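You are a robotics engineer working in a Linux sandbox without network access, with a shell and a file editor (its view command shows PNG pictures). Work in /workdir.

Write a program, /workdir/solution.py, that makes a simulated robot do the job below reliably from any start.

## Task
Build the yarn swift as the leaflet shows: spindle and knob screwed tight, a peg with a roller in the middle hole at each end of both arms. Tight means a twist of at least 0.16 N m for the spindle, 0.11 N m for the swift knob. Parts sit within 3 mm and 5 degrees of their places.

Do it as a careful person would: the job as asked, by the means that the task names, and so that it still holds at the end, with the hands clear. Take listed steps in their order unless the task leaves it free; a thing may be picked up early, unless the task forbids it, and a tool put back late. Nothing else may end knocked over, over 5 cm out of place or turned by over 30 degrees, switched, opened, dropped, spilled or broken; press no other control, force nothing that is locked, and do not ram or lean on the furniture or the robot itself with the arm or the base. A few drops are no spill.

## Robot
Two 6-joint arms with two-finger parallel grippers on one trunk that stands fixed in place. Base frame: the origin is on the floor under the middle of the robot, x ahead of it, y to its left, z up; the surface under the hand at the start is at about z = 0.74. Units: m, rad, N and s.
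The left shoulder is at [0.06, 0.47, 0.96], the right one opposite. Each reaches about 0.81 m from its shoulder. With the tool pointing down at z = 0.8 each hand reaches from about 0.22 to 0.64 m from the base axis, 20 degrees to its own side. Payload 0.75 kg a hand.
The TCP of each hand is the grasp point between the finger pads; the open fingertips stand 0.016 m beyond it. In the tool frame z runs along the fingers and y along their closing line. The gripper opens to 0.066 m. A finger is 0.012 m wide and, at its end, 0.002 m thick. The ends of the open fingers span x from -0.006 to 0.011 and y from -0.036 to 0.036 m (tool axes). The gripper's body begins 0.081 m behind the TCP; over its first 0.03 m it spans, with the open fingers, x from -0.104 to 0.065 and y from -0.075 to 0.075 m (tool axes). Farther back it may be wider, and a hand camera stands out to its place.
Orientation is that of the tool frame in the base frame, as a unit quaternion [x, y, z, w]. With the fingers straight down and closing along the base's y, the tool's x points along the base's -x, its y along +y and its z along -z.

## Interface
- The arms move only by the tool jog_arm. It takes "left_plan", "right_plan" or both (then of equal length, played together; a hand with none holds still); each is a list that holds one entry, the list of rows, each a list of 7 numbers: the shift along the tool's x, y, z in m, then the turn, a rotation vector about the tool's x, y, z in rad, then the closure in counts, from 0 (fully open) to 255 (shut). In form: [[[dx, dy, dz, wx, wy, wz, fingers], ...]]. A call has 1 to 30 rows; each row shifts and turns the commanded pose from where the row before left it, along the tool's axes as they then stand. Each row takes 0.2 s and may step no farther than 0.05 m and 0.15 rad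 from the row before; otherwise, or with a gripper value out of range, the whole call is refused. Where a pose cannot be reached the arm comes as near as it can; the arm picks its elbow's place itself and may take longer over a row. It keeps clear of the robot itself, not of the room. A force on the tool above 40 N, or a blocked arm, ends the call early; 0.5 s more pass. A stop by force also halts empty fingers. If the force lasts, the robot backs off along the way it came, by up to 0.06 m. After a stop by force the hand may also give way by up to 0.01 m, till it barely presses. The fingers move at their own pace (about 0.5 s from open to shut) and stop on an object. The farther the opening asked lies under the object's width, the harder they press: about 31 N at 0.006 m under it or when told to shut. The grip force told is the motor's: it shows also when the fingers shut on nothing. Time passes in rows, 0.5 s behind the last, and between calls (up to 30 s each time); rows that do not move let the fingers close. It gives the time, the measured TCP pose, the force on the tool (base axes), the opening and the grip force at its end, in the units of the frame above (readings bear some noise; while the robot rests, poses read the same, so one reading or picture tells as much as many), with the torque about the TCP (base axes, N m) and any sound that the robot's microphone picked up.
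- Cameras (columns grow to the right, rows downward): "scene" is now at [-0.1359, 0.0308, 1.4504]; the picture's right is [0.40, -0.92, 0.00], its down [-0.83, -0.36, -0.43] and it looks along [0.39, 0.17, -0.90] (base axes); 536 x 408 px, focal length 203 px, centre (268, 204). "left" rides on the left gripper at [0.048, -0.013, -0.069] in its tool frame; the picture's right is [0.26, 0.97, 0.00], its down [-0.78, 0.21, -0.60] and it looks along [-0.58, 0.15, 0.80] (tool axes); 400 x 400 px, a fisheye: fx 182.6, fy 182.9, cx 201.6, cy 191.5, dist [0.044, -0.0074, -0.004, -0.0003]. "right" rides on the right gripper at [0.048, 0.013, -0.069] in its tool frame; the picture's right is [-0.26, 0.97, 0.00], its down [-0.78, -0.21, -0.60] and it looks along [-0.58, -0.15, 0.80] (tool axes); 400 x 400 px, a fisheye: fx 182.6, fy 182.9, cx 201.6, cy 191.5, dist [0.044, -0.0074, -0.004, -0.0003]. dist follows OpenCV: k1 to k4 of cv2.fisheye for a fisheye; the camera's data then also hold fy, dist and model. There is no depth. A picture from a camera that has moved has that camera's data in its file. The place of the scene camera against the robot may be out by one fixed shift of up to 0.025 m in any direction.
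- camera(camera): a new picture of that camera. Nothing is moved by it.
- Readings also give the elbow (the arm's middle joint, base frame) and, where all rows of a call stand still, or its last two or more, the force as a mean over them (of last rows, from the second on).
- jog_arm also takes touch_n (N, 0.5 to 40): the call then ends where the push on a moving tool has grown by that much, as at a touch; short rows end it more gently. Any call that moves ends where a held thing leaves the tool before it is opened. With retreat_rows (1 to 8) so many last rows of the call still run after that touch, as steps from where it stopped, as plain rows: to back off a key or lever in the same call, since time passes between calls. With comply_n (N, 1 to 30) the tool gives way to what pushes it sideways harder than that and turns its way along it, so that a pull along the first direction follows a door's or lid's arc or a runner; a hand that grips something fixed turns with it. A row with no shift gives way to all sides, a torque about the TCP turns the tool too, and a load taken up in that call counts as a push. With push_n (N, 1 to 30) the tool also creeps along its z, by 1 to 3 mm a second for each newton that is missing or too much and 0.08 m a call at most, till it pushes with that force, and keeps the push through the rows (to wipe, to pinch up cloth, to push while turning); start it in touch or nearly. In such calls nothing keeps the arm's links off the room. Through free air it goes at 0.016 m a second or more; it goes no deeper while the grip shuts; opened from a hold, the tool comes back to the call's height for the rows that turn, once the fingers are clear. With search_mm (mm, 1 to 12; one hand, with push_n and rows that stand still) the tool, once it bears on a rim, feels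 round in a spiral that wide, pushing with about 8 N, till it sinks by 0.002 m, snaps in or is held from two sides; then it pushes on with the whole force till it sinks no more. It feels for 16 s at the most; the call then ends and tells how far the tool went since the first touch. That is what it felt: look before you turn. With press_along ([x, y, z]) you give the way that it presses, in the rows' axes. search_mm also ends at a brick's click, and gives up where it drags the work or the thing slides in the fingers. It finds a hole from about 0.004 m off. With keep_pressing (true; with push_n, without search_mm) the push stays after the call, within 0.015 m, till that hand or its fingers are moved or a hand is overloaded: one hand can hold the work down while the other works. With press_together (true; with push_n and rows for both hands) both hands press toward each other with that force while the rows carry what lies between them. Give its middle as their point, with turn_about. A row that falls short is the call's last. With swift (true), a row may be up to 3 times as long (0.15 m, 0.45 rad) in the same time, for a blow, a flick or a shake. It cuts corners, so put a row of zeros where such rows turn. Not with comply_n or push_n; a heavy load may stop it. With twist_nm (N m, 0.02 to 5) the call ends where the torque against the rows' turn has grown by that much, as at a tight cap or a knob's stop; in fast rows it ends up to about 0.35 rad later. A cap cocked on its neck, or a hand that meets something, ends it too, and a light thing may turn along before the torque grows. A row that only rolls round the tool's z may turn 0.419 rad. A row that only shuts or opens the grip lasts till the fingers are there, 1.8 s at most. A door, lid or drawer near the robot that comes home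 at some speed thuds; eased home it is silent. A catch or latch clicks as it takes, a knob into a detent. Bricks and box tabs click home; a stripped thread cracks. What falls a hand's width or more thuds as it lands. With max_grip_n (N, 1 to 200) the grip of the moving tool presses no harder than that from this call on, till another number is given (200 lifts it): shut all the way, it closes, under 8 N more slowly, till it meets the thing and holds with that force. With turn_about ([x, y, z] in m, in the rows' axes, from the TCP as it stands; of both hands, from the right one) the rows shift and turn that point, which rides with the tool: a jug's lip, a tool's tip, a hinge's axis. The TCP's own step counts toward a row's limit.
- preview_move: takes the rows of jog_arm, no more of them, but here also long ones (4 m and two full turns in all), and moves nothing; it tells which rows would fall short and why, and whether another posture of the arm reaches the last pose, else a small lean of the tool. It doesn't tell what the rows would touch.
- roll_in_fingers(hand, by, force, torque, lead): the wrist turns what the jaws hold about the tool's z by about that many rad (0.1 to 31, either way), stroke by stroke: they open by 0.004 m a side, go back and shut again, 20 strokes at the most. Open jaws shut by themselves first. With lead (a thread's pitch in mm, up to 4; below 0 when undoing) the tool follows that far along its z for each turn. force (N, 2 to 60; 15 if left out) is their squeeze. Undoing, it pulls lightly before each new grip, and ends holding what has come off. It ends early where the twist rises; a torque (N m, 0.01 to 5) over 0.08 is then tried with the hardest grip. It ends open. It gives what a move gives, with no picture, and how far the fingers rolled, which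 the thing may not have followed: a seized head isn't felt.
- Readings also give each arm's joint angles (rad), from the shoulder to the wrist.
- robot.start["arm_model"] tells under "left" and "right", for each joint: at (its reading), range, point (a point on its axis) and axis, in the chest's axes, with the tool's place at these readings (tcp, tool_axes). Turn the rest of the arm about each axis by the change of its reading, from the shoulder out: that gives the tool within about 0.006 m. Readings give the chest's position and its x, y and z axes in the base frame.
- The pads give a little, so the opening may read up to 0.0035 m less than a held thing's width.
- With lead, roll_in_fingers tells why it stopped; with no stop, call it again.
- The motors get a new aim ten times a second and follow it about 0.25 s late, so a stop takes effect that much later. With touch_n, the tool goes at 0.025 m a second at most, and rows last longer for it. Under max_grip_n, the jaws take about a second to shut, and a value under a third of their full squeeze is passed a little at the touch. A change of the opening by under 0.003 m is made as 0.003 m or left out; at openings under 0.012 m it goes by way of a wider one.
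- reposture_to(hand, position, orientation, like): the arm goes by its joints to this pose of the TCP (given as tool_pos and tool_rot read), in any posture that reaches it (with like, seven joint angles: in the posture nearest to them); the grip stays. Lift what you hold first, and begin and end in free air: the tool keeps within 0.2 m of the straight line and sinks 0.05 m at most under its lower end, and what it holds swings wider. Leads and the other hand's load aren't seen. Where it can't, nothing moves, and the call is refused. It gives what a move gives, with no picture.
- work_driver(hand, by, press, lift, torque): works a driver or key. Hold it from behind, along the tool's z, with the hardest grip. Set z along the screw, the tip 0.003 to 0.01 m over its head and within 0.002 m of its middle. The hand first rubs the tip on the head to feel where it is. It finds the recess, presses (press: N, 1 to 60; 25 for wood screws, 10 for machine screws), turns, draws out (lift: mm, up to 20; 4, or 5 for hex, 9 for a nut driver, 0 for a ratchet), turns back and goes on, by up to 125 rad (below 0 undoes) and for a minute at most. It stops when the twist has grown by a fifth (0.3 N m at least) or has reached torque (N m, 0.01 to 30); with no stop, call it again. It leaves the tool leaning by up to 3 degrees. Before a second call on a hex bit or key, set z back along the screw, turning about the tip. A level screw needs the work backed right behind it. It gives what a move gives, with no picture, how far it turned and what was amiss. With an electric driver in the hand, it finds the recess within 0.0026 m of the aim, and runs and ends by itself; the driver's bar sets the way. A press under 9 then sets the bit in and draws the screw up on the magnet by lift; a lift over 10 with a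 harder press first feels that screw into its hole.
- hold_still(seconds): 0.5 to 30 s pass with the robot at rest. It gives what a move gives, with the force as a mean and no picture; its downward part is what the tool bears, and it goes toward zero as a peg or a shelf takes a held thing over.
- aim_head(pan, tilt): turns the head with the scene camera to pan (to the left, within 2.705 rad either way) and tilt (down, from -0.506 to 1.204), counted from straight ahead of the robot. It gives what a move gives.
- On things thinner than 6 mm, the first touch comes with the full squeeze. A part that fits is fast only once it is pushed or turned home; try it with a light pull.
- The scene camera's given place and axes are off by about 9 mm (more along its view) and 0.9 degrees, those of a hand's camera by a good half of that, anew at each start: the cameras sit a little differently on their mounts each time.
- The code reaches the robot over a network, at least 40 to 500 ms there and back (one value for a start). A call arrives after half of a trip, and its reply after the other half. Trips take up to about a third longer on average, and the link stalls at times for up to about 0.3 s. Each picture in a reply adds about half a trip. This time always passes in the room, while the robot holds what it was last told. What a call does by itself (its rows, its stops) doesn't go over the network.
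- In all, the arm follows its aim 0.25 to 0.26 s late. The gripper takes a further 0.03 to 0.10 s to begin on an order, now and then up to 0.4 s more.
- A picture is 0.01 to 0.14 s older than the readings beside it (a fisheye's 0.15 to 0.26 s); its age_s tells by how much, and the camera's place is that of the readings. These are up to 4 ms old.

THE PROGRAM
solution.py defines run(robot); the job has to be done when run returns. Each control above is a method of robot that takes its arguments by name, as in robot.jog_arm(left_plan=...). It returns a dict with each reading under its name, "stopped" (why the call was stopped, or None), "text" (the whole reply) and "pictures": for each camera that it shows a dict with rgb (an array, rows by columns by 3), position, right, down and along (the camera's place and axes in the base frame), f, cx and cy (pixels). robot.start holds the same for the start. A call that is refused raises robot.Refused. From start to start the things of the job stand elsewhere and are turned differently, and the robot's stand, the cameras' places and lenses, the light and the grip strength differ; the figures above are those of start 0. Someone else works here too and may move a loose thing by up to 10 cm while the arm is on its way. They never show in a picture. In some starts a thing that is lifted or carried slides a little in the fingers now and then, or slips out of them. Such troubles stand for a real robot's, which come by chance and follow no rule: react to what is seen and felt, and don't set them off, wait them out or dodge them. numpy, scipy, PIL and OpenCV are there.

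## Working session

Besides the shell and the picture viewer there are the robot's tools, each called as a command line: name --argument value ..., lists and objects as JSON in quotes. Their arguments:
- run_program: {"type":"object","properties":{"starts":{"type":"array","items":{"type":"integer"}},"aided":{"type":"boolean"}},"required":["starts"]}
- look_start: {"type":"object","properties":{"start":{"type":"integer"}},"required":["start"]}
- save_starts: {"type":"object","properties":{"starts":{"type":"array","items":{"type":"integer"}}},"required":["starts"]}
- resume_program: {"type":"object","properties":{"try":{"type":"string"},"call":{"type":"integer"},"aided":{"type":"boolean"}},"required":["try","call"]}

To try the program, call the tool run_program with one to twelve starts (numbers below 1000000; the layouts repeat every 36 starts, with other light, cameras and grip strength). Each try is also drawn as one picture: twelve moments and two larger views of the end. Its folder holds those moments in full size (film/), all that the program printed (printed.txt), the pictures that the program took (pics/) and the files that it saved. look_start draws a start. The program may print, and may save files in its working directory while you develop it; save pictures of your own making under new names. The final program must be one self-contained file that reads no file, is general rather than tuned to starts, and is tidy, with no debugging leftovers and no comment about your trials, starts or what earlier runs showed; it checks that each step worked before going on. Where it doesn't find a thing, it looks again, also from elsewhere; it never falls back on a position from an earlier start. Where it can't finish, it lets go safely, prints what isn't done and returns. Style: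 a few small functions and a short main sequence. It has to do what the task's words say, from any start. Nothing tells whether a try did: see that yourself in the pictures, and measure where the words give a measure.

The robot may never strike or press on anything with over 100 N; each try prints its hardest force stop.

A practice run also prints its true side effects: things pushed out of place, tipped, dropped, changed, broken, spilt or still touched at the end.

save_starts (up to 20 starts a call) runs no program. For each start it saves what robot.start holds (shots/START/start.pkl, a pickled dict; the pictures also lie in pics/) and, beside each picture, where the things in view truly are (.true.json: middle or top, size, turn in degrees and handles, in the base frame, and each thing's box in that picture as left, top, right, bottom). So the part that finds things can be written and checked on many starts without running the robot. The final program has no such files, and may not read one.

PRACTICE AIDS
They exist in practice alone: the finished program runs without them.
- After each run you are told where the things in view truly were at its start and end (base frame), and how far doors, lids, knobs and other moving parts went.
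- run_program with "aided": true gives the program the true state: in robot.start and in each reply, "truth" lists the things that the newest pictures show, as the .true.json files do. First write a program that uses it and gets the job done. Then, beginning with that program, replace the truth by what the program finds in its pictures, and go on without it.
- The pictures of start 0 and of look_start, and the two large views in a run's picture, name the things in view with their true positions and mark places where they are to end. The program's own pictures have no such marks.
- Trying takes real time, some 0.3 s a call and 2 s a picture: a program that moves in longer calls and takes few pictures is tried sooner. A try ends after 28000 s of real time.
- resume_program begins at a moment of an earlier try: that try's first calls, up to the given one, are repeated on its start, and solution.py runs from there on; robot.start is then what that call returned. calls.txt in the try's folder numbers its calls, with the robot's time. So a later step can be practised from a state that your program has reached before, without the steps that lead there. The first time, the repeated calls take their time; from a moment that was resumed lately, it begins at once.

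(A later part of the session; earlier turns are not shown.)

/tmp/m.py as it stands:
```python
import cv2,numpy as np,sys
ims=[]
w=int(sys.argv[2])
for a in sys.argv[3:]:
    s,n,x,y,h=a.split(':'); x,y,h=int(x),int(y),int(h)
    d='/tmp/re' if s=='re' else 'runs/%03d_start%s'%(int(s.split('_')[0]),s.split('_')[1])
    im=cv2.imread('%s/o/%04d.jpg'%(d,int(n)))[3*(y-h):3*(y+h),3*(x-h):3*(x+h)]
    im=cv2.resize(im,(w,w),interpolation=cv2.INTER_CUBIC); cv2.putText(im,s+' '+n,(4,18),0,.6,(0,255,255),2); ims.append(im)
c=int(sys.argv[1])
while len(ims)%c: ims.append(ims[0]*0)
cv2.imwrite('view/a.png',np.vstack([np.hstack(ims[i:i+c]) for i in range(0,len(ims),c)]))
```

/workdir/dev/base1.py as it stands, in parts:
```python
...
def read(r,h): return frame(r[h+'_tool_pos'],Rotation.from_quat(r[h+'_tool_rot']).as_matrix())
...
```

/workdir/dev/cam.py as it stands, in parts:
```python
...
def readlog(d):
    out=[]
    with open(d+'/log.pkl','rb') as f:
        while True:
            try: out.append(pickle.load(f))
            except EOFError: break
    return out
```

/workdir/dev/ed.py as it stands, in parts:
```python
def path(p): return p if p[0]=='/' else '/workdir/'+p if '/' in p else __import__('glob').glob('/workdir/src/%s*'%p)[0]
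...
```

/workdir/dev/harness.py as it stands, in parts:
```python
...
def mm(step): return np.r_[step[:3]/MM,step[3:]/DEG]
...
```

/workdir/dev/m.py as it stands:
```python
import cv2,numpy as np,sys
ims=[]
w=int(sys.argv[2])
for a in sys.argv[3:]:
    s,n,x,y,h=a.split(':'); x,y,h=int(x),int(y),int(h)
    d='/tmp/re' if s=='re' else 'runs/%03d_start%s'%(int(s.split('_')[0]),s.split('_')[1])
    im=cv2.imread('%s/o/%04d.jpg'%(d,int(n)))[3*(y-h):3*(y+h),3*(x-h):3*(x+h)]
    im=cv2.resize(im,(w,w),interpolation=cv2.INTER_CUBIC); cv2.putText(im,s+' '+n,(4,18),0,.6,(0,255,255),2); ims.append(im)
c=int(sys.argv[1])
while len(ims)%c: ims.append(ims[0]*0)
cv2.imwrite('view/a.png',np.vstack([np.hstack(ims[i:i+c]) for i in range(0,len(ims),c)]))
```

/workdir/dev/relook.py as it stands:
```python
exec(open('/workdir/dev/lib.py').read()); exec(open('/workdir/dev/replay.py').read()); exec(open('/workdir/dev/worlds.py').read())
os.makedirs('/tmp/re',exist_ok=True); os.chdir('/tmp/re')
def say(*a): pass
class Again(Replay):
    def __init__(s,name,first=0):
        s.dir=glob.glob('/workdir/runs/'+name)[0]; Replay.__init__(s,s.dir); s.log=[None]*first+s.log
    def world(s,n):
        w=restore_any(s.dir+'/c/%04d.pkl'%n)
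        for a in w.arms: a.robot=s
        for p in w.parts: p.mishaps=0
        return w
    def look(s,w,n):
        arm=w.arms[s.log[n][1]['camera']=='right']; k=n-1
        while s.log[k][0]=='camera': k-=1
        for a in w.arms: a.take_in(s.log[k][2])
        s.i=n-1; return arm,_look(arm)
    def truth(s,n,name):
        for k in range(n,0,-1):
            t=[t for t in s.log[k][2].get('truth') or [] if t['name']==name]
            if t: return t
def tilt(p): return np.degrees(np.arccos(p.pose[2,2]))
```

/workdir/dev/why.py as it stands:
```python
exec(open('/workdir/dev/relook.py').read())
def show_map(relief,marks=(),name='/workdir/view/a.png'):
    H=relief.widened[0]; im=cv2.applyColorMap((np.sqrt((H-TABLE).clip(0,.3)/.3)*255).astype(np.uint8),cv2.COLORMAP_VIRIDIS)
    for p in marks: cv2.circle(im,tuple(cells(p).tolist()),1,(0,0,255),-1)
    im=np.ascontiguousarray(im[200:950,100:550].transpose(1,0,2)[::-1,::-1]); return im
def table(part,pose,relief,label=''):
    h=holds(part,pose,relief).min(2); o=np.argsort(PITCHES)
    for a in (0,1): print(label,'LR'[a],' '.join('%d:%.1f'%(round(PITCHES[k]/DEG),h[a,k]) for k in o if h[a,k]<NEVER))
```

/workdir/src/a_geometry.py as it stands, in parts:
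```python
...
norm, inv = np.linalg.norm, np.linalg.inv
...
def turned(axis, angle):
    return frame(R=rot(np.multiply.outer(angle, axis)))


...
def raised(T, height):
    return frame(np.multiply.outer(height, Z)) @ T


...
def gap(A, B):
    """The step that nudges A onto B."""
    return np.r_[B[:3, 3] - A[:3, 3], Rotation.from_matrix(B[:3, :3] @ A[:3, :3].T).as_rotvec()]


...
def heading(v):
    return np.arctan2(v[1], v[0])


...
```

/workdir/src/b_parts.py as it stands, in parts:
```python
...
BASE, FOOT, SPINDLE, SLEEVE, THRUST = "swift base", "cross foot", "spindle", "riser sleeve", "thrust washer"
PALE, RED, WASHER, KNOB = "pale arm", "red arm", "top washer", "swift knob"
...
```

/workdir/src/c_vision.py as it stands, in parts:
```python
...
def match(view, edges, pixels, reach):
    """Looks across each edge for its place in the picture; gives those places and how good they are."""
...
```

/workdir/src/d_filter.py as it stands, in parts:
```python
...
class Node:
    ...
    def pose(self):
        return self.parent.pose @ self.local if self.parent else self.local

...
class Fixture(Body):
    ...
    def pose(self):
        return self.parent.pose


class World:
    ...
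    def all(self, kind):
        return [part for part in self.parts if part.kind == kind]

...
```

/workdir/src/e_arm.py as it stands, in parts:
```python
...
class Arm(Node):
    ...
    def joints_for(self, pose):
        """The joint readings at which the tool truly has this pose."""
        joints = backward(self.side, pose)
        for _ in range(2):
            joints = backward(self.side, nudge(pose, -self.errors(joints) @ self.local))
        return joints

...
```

View /workdir/view/a.png

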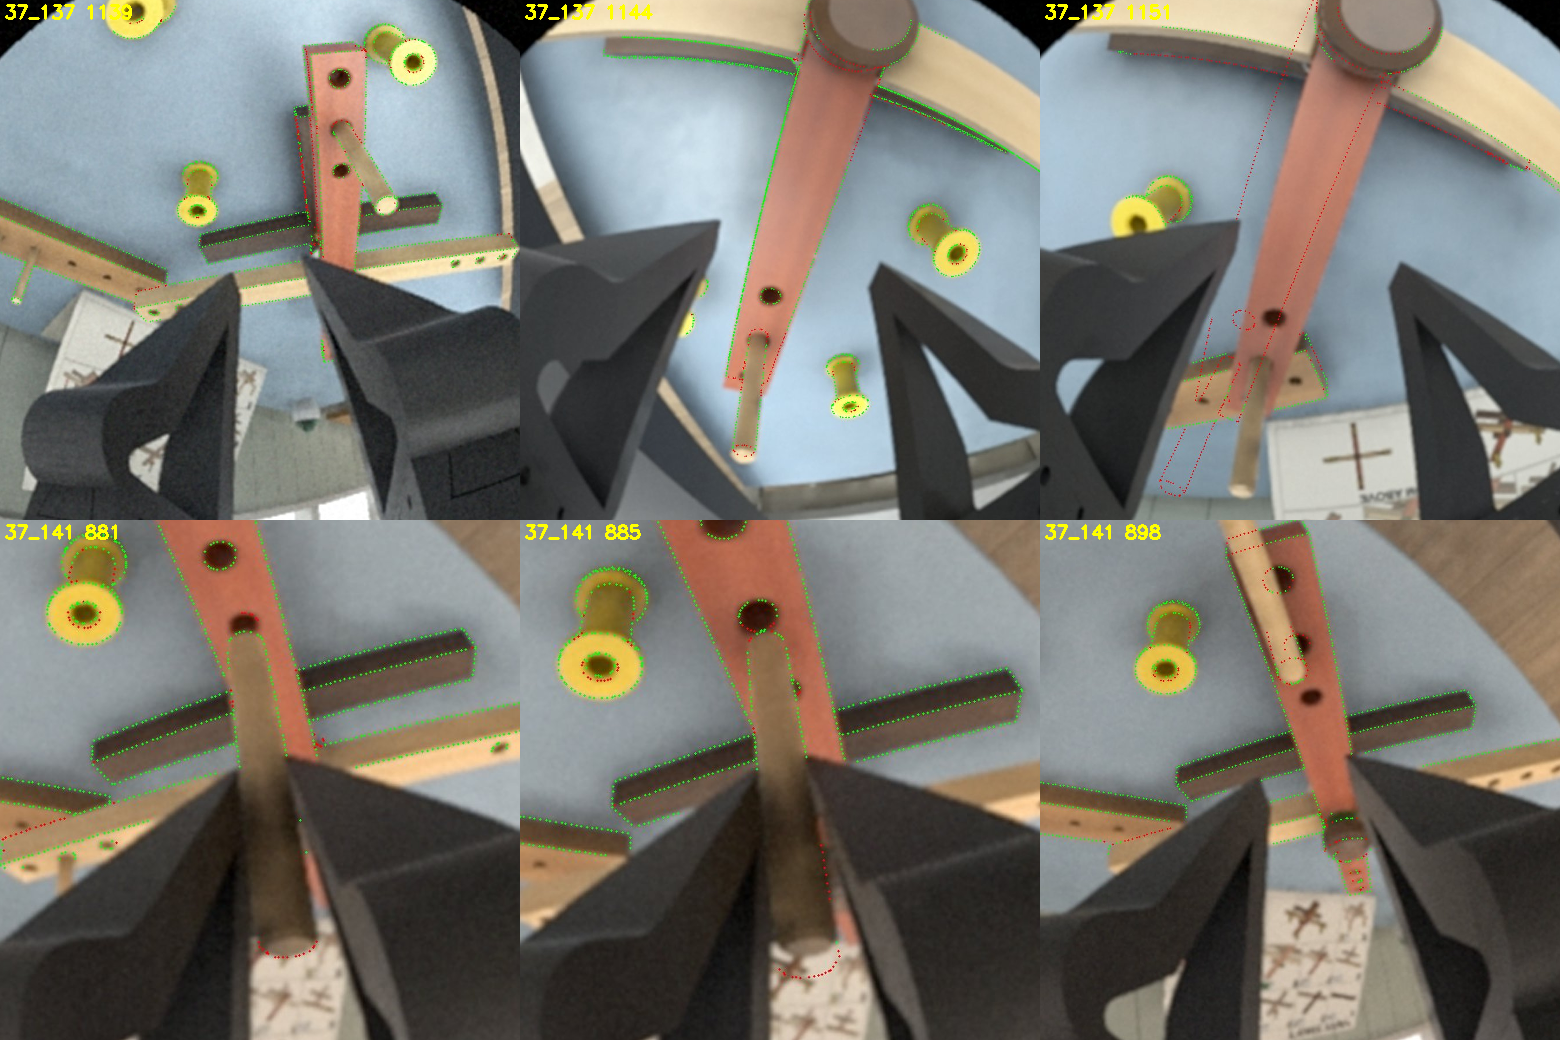

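```bash
cd /workdir && cat > dev/lean.py <<'EOF'
import sys,glob,re,numpy as np
sys.path.insert(0,'/workdir/dev')
from cam import readlog
kind=sys.argv[2]
for d in sorted(glob.glob('/workdir/runs/'+sys.argv[1])):
    try: log=readlog(d)
    except Exception: continue
    def tl(n,hand):
        r=log[n][2]; k=n
        while hand+'_tool_pos' not in log[k][2]: k-=1
        p=np.array(log[k][2][hand+'_tool_pos'])
        c=[t for t in r.get('truth') or [] if kind in t['name'] and 'block' not in t['name'] and np.linalg.norm(np.array(t['centre'])-p)<.042]
        return str(c[0]['tilt']) if c else '?'
    out=[];on=False
    for l in open(d+'/log.txt'):
        m=re.match(r'\[(\d+) \d+\] (.*)',l)
        if not m: continue
        n,r=int(m[1]),m[2]
        if r.startswith('route'): hand='left' if 'left' in r else 'right'; pitch=r.split()[-1]
        if r.startswith('GRIP'):
            on=kind in r
            if on: out.append(' | %d %s%.0f: %s>%s'%(n,hand[0],float(pitch),tl(n,hand),tl(n+1,hand)))
        if on and r.startswith('LINE UP'):
            e=np.array(r.split('[')[2].strip('] ').split(),float); last='%s/%.0f'%(tl(n,hand),np.hypot(*e[:2]))
            if out[-1]!=last: out.append(last)
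        if on and r.startswith(('RETRY','TROUBLE','SHIFTED')): out.append(r[:2])
        if on and r.startswith(('PLACED','TROUBLE')): on=False
    if out: print(d[-3:],*out)
EOF
python3 dev/lean.py '03[67]*' peg; echo; python3 dev/lean.py '03[67]*' roller | cut -c1-330
```

```text
120  | 854 l-20: 1>0 1/0  | 907 r-28: 1>1 2/1 1/0 1/1 0/0  | 962 r-20: 1>1 1/0 1/1  | 1012 r-20: 1>0 0/1 1/0 0/1 1/0
123  | 998 r-10: 1>0 2/1 1/0 1/1 1/0  | 1068 r-10: 0>1 0/1 1/0  | 1157 r-10: 1>0 1/0  | 1220 r-10: 1>0 1/1 1/0
124  | 900 r-10: 0>0 1/1 1/0 0/1 1/0  | 957 r-10: 0>1 0/1 0/0 1/0  | 1017 r-10: 0>0 0/1 1/0  | 1076 r-10: 0>0 1/1 1/0
128  | 831 r-10: 0>1 0/0 1/0 0/0  | 882 r-10: 1>1 3/2 2/0 2/1 1/1 1/0 1/1  | 940 r-10: 0>0 1/0  | 1011 r-10: 0>0 1/1 1/0 0/0 1/0
129  | 837 l-28: 0>1 0/0 1/1 0/0  | 886 r-35: 1>1 2/1 1/1 1/0  | 940 r-28: 1>0 1/1 1/0 0/1 1/0  | 1010 r-20: 0>0 1/0 2/1 1/0
130  | 885 l-20: 0>0 5/2 4/1 3/1 2/1  | 935 l-20: 1>0 1/0 0/0  | 989 l-28: 1>0 0/0 1/0 0/0  | 1047 r-28: 0>0 1/1 0/1 1/1 0/0 1/0 0/0
131  | 792 r-10: 1>0 0/0 1/1 1/0 2/0 1/0  | 855 r-10: 1>1 1/1 1/0  | 927 r-10: 0>0 1/1 1/0  | 979 r-10: 0>0 1/1 1/0
132  | 186 r0: 0>1 0/0  | 333 r0: 0>1 1/1 0/1  | 985 r-20: 1>1 6/3 3/1 2/1 1/0  | 1044 r-10: 0>0 1/0  | 1178 r-20: 0>0 0/1 1/0  | 1240 r-10: 0>0 2/3 1/0
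133  | 918 r-20: 0>0 0/0 1/0  | 976 r-20: 1>1 1/0  | 1044 r-20: 1>0 0/0 1/0  | 1099 r-20: 0>0 1/1 1/0 0/0 1/0
134  | 781 r-20: 0>0 1/1 1/0 1/1  | 830 r-10: 0>0 3/1 2/1 RE 1/1 1/0  | 935 r-20: 0>0 1/1 0/0 1/0 0/0  | 1018 r-10: 1>0 1/1 0/0 0/1 1/0
137  | 1038 l-28: 1>0 1/0 1/1 0/0 1/0  | 1107 r-55: 2>1 3/2 2/1 1/1 0/0  | 1162 r-55: 0>1 TR
139  | 762 l-10: 1>0 2/1 1/1 0/0  | 812 l-20: 1>0 1/0 1/1 0/0  | 866 l-20: 1>0 1/1 1/0 1/1 SH 1/1 SH 2/2 1/0  | 954 l-28: 0>0 1/0 0/0 1/0 1/1 0/0
140  | 791 l-28: 1>0 3/2 2/1 1/0  | 838 r-28: 1>0 2/1 1/1 1/0 1/1 1/0 0/0  | 904 r-28: 0>0 2/1 1/1 1/0  | 956 r-28: 0>1 1/1 1/0
141  | 825 l-35: 0>0 TR  | 877 r-28: 0>0 7/1 7/0 TR
143  | 838 l-28: 0>0 SH 20/16 4/1 3/1 2/0

120  | 1055 r-20: 0>0 1/1 0/0  | 1104 l-20: 0>0 1/1 2/0  | 1157 l0: 0>0 2/2 0/0  | 1207 l-20: 1>1 2/0 1/0 2/0
123  | 1260 r-10: 0>1 2/2 0/0 1/0 0/0  | 1316 r-10: 0>0 5/2 3/0  | 1372 r10: 0>0 SH 2/5 3/0 4/0  | 1431 r10: 0>1 SH 1/4 5/1 4/0
124  | 56 l180: 1>1 1/1  | 1122 l0: 0>0 3/2 2/1 2/0  | 1170 r-10: 0>0 2/1 2/0 2/1 1/1 1/0  | 1228 r20: 1>1 1/0 2/1 1/0  | 1282 l20: 0>0 3/1 2/0 2/1 2/0
128  | 1056 r-10: 0>0 2/1 1/0 2/0  | 1108 r-10: 0>0 1/0  | 1158 r10: 1>1 SH 1/6 7/1 6/0  | 1214 r10: 1>1 SH 17/13 7/3 4/1 3/0 TR
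129  | 1048 l-10: 0>0 2/2 2/0  | 1096 r-20: 0>1 2/1 2/0 1/0  | 1147 l0: 0>0 2/1 1/0  | 1195 l-20: 0>0 1/1 1/0
130  | 56 l0: 0>1 0/0 1/0  | 1095 r-28: 1>0 1/1 2/0 3/1 2/0 3/0  | 1150 l10: 0>1 2/1 1/0  | 1199 l-10: 0>0 1/1 2/0 1/0 2/0  | 1252 l0: 1>1 0/0 1/0
131  | 1022 r-10: 0>0 1/1 0/0  | 1073 r-10: 0>0 1/1 0/0 1/0 0/0 1/0  | 1126 r-10: 0>1 1/1 0/0  | 1175 r-20: 5>5 SH 3/1 2/1 1/1 1/0
132  | 1278 r-10: 0>0 1/1 1/0  | 1326 r-10: 0>1 2/2 1/1 1/0  | 1378 r-28: 0>0 1/1 1/0 2/0  | 1428 r-28: ?>? 1/0 1/1 1/0
133  | 1147 r-20: 0>0 1/1 0/0 1/1  | 1204 r-20: 0>0 0/1 1/0 0/0  | 1255 l-20: 0>0 3/2 1/1 1/0  | 1307 l-10: 0>1 1/1 0/1 1/0 0/0 1/0
134  | 56 l-10: 0>0 0/0 1/1  | 1062 r-10: 0>0 1/1 1/0  | 1116 r-10: 0>0 2/2 1/1 1/0  | 1164 l-10: 0>0 3/1 2/0 2/1 2/0  | 1221 r-28: 1>0 1/1 0/0
136  | 56 l-10: 0>0 1/1 0/1  | 79 l-10: 0>0 0/1 TR  | 102 l-78: 90>90 92/0  | 127 l-55: 90>90 178/1
137  | 56 l-10: 0>1 0/0 1/0
139  | 390 r-10: 0>0 0/0  | 1003 l-20: 0>0 2/1 1/0  | 1050 l-10: 0>0 3/1 3/0  | 1109 l-10: 0>1 3/2 1/0  | 1163 l-10: 0>0 1/1 0/0 1/0
140  | 997 l-20: 0>0 2/0 1/0  | 1047 l-20: 0>0 1/1 1/0 0/0  | 1095 l-20: 0>0 2/2 1/0  | 1146 r-35: 1>1 1/0 2/0 1/0
141  | 72 l-10: 0>0 1/0
```

```bash
cd /workdir && for s in 142 139 141 138 133; do echo == $s; grep "SPOT spindle" runs/037_start$s/log.txt | head -7| sed 's/  */ /g' | cut -c1-140; done; ls runs/037_start142/o | head -24 | tr '\n' ' '; python3 dev/m.py 4 420 37_142:42:200:160:150 37_139:29:200:160:150 37_141:29:200:160:150 37_138:29:200:160:150 37_139:31:200:160:150 37_141:31:200:160:150 37_141:165:200:160:150 37_133:142:200:160:150
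```

```text
== 142
== 139
[59 141] SPOT spindle [0.51, 0.48, 0.36] 24.047 0.801 [583. 140. 747.] [0.8, 0.86] True
== 141
[61 167] SPOT spindle [0.48, 0.48, 0.38] 30.131 0.878 [650. 169. 747.] [0.96, 0.88] True
[169 370] SPOT spindle [0.61, 0.48, 0.38] 25.33 0.863 [658. 174. 748.] [0.98, 0.99] True
== 138
[76 189] SPOT spindle [0.57, 0.4, 0.37] 24.2 0.75 [514. 45. 746.] [0.96, 0.9] True
== 133
[44 114] SPOT spindle [0.42, 0.4, 0.3] 22.527 0.994 [501. 110. 744.] [0.77, 0.95] True
0002.jpg 0004.jpg 0006.jpg 0009.jpg 0011.jpg 0013.jpg 0017.jpg 0021.jpg 0023.jpg 0025.jpg 0027.jpg 0029.jpg 0031.jpg 0033.jpg 0036.jpg 0038.jpg 0040.jpg 0042.jpg 0044.jpg 0046.jpg 0048.jpg 0050.jpg 0052.jpg 0054.jpg 
```

View /workdir/view/a.png

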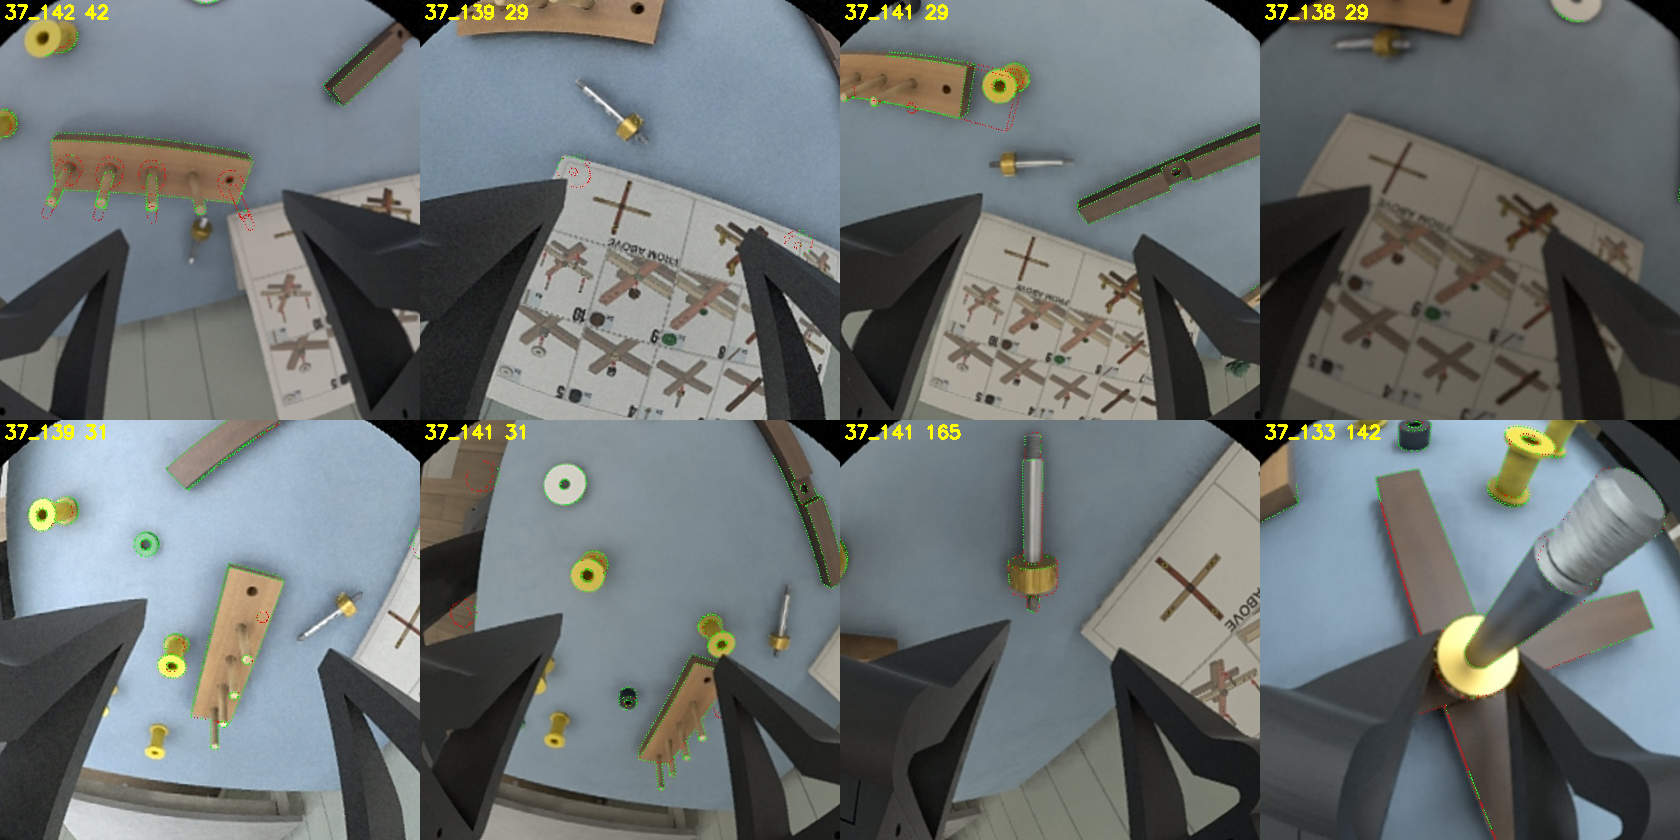

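```bash
cd /workdir && cat > /tmp/a.py <<'EOF'
exec(open('/workdir/dev/why.py').read())
for s in (132,133,134,139,140):
    A=Again('037_start%d'%s); n=max(int(f[-8:-4]) for f in glob.glob(A.dir+'/c/[0-9]*.pkl')); w=A.world(n)
    print(s,*['%s %s'%(k[:6],mm(gap(turned(Z,heading(w.all(k)[0].local[:3,0])),w.all(k)[0].local))[:5]) for k in (SPINDLE,PALE,RED,KNOB)])
    print('   true tilts pale',sorted({t['tilt'] for l in A.log[n-200:] for t in l[2].get('truth') or [] if t['name'] in(PALE,RED)}))
A=Again('037_start141'); w=A.world(826); arm=w.arms[0]; print(arm.joints*10,arm.pose[:3,3]*1000)
for h in (0,.02,.04,.06,.08,.12): print(h,arm.joints_for(raised(arm.pose,h))*100)
EOF
python3 /tmp/a.py;  python3 dev/m.py 4 420 37_141:373:200:160:150 37_143:447:200:160:100 37_134:108:200:160:150 37_139:76:200:160:150 37_134:150:200:160:150 37_143:825:200:160:150 37_139:876:200:160:100 37_132:221:200:160:150; dev/l 37 134 143 156; dev/l 37 143 817 829; dev/l 37 139 870 935 | cut -c1-150
```

```text
132 spindl [-0.6  0.4  2.3 -0.1  0.1] pale a [-0.1 -0.8 65.   0.5 -0.2] red ar [-0.  -0.3  0.  -0.8  0.1] swift  [-0.4 -0.1 93.5 -1.1  4.6]
   true tilts pale [0, 1]
133 spindl [-0.8  0.6  2.3  0.3 -0.2] pale a [-0.3 -0.1 65.   0.3 -0.1] red ar [ 0.3 -0.2  0.3 -0.5 -0.5] swift  [ 0.3 -0.5 94.3 -4.3 -0.3]
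   true tilts pale [0, 1, 2]
134 spindl [-0.2 -0.1  2.5  0.6  0. ] pale a [ 0.4 -0.5 64.9 -0.2 -0.2] red ar [-0.4 -0.3  0.1  0.   0.5] swift  [ 0.4 -0.3 94.9 -4.3 -0.5]
   true tilts pale [0, 1, 2]
139 spindl [-0.2  0.4  2.9  0.1  0.1] pale a [-0.4 -0.  64.8  0.6  0.5] red ar [ 0.3 -0.5  0.6 -0.9 -0.4] swift  [-0.6  0.1 93.4 -3.9 -0.1]
   true tilts pale [0, 1]
140 spindl [-0.7  0.4  2.3 -0.4  0.1] pale a [ 0.  -0.3 64.7  0.5  0.2] red ar [-0.  -0.5  0.1 -0.8  0.6] swift  [ 0.1 -0.3 93.7 -4.  -2.3]
   true tilts pale [0, 1, 2]
[ 8.1 10.4  6.9 -3.9  9.1  5.1] [573.9  13.  851.4]
0 [ 80.9 103.8  69.1 -39.4  91.5  50.8]
0.02 [ 80.9 101.8  66.1 -38.1  96.1  48.7]
0.04 [ 80.9 100.6  62.  -36.8 101.3  46.4]
0.06 [ 80.9 100.1  56.1 -35.5 107.2  44.1]
0.08 [ 80.9 101.   47.7 -34.3 114.4  41.4]
0.12 [ 80.9 108.5  19.6 -32.  134.1  35. ]
[145 308] route spindle 2.35 stop 0 left pitch -35.0
[152 327] at grasp [-0.3 1.6 9.5]
[153 328] at grasp [2.2 -1.7 9. ]
[153 328] TROUBLE the fingers have met something beside the spindle
[154 330] route spindle 2.342 stop 0 left pitch -35.0
[821 1661] TURNED -1.727
[821 1661] route wooden peg 1.851 stop 0 left pitch -28.0
[828 1680] at grasp [1.9 -0.5 15.2]
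[828 1680] TROUBLE the fingers have met something beside the wooden peg
[829 1682] route wooden peg 1.734 stop 0 left pitch -28.0
[870 1473] LINE UP [0.4 4.8 47.8] [0.9 0. -0.2]
[872 1476] LINE UP [1.6 3.6 26.8] [-0.1 -0.2 -0. ]
[874 1479] LINE UP [0.6 2.5 16.6] [0.2 0.7 0.3]
[876 1483] SHIFTED wooden peg 18.285 [0.44, 0.45, 0.43]
[876 1483] LINE UP [2.4 1.9 18.5] [1. 1.1 -0.1]
[878 1487] LINE UP [1.6 3.2 18.8] [0.6 0.6 0.1]
[880 1490] SHIFTED wooden peg 21.209 [0.36, 0.57]
[880 1490] LINE UP [-2.3 -1.4 18.7] [-0.9 -1.3 -0. ]
[882 1494] LINE UP [-0.6 0.3 19.1] [-0. -0.3 -0.2]
[885 1510] press 2.0 10.234 [2.3 -2.4 3.8] [0, 5, ('woo', [0.396, 0.175, 0.847], 5)]
[886 1513] press 3.5 4.596 [2.2 -2. 4. ] [0, 5, ('woo', [0.396, 0.175, 0.841], 5)]
[887 1516] press 5.0 0.592 [2.5 -3.6 7.2] [0, 6, ('woo', [0.395, 0.175, 0.836], 6)]
[888 1520] press 6.5 -0.358 [2.1 -2.5 11. ] [0, 6, ('woo', [0.397, 0.174, 0.835], 7)]
[889 1523] press 8.0 -0.748 [3.9 -2.9 12.1] [0, 7, ('woo', [0.397, 0.174, 0.834], 7)]
[890 1526] press 9.5 -1.684 [2.6 -2.3 13.7] [0, 7, ('woo', [0.397, 0.174, 0.834], 7)]
[891 1530] press 11.0 -2.592 [1.3 -2.1 15. ] [0, 7, ('woo', [0.397, 0.174, 0.833], 7)]
[892 1533] press 12.5 -4.142 [1.7 -1.7 16. ] [0, 7, ('woo', [0.397, 0.174, 0.833], 7)]
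[897 1540] PLACED wooden peg [-0. -0. 1. 0.3 -0.2 -0. ]
[897 1540] CHECKPOINT done wooden peg
[903 1551] PRESSED [0. 0. 3.5 0.8 0.2 0. ] [0, 0, ('woo', [0.396, 0.178, 0.851], 1)]
[911 1568] press 2.0 1.275 [2.7 -1.9 5. ] [0, 5, ('woo', [0.397, 0.174, 0.838], 7)]
[912 1571] press 3.5 -0.528 [2.4 -3.2 7.5] [0, 6, ('woo', [0.397, 0.173, 0.836], 8)]
[913 1574] press 5.0 -1.352 [1.8 -3.8 11.3] [0, 6, ('woo', [0.398, 0.173, 0.835], 9)]
[914 1578] press 6.5 -1.308 [2.2 -3.9 11.8] [0, 7, ('woo', [0.398, 0.173, 0.834], 10)]
[915 1581] press 8.0 -1.405 [2.6 -4.2 13.6] [0, 7, ('woo', [0.399, 0.173, 0.833], 10)]
[916 1584] press 9.5 -1.123 [2.6 -4. 14.4] [0, 7, ('woo', [0.399, 0.172, 0.833], 11)]
[917 1588] press 11.0 -1.137 [3.3 -3.9 16.4] [0, 7, ('woo', [0.4, 0.172, 0.833], 11)]
[918 1591] press 12.5 -1.033 [1.8 -3.6 17.9] [0, 7, ('woo', [0.4, 0.172, 0.832], 12)]
[919 1595] press 14.0 -0.846 [3. -4.8 18.1] [0, 7, ('woo', [0.399, 0.172, 0.832], 12)]
[920 1598] press 15.5 -0.838 [2.8 -4.1 21.2] [0, 8, ('woo', [0.399, 0.172, 0.831], 13)]
[921 1601] press 17.0 -1.025 [2.7 -4.5 22.5] [0, 8, ('woo', [0.4, 0.171, 0.83], 14)]
[922 1605] press 18.5 -1.219 [3.9 -5. 25.2] [0, 8, ('woo', [0.4, 0.171, 0.83], 14)]
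[923 1608] press 20.0 -1.31 [3. -5.3 26.7] [0, 8, ('woo', [0.4, 0.171, 0.829], 15)]
[924 1611] press 21.5 -1.435 [2.7 -4.6 28. ] [0, 9, ('woo', [0.4, 0.171, 0.828], 15)]
[928 1618] CHECKPOINT done wooden peg
[934 1627] PRESSED [-0. 0. 0.4 1.5 -2.4 -0. ] [0, 0, ('woo', [0.4, 0.178, 0.851], 4)][ WARN:0@0.039] global loadsave.cpp:275 findDecoder imread_('runs/037_start134/o/0150.jpg'): can't open/read file: check file path/integrity
Traceback (most recent call last):
  File "/workdir/dev/m.py", line 7, in <module>
    im=cv2.imread('%s/o/%04d.jpg'%(d,int(n)))[3*(y-h):3*(y+h),3*(x-h):3*(x+h)]
       ~~~~~~~~~~~~~~~~~~~~~~~~~~~~~~~~~~~~~~^^^^^^^^^^^^^^^^^^^^^^^^^^^^^^^^^
TypeError: 'NoneType' object is not subscriptable
```

View /workdir/view/a.png

```text
The path /workdir/view/a.png does not exist. Please provide a valid path.
```

```bash
cd /workdir && for d in runs/03[4567]_*; do echo -n "${d:5} "; grep PRESSED $d/log.txt | sed -E "s/.*PRESSED \[ *[^ ]+ +[^ ]+ +([^ ]+).*, (0\.[0-9]+)\], ([0-9]+)\).*/\1(\2,\3)/" | cut -c1-18 | tr '\n' ' '; echo; done | grep '('; python3 dev/m.py 4 420 37_141:373:200:160:150 37_143:447:200:160:100 37_134:108:200:160:150 37_139:76:200:160:150 37_134:151:200:160:150 37_143:827:200:160:150 37_139:876:200:160:100 37_139:902:200:160:150
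```

```text
034_start7 3.(0.853,3) 0.5(0.85,4) 4.7(0.854,177) 0.9(0.85,177) 0.9(0.851,2) 1.(0.851,1) 
036_start120 0.9(0.85,1) 0.9(0.851,1) 1.5(0.851,1) 1.(0.851,1) 
036_start123 0.3(0.85,0) 0.8(0.851,0) 0.4(0.851,2) 0.9(0.851,1) 
036_start124 0.8(0.851,3) 0.7(0.851,1) 0.3(0.851,0) 0.7(0.851,1) 
036_start128 0.6(0.85,0) 0.5(0.85,2) 0.7(0.851,2) 0.4(0.851,1) 
036_start129 0.5(0.851,1) 0.8(0.851,1) 1.(0.851,1) 0.8(0.851,2) 
036_start130 0.4(0.85,1) 0.9(0.85,1) 1.2(0.851,1) 0.8(0.851,1) 
036_start131 0.1(0.85,1) 0.5(0.851,2) -0.1(0.851,1) 0.5(0.851,1) 
037_start132 0.5(0.851,1) 0.3(0.85,3) 0.3(0.851,2) 0.7(0.851,1) 
037_start133 0.2(0.851,0) 0.9(0.851,1) 0.6(0.851,1) 0.7(0.851,0) 
037_start134 0.7(0.851,1) 1.(0.851,3) 0.9(0.851,1) 0.7(0.851,1) 
037_start137 0.5(0.851,1) 0.5(0.851,1) 
037_start139 1.7(0.85,1) 0.5(0.851,1) 3.5(0.851,1) 0.4(0.851,4) 0.5(0.851,1) 
037_start140 0.7(0.85,1) 0.9(0.851,2) 0.6(0.851,0) 0.7(0.851,1) 
037_start141 0.5(0.851,2) 
037_start143 0.7(0.85,1) 
```

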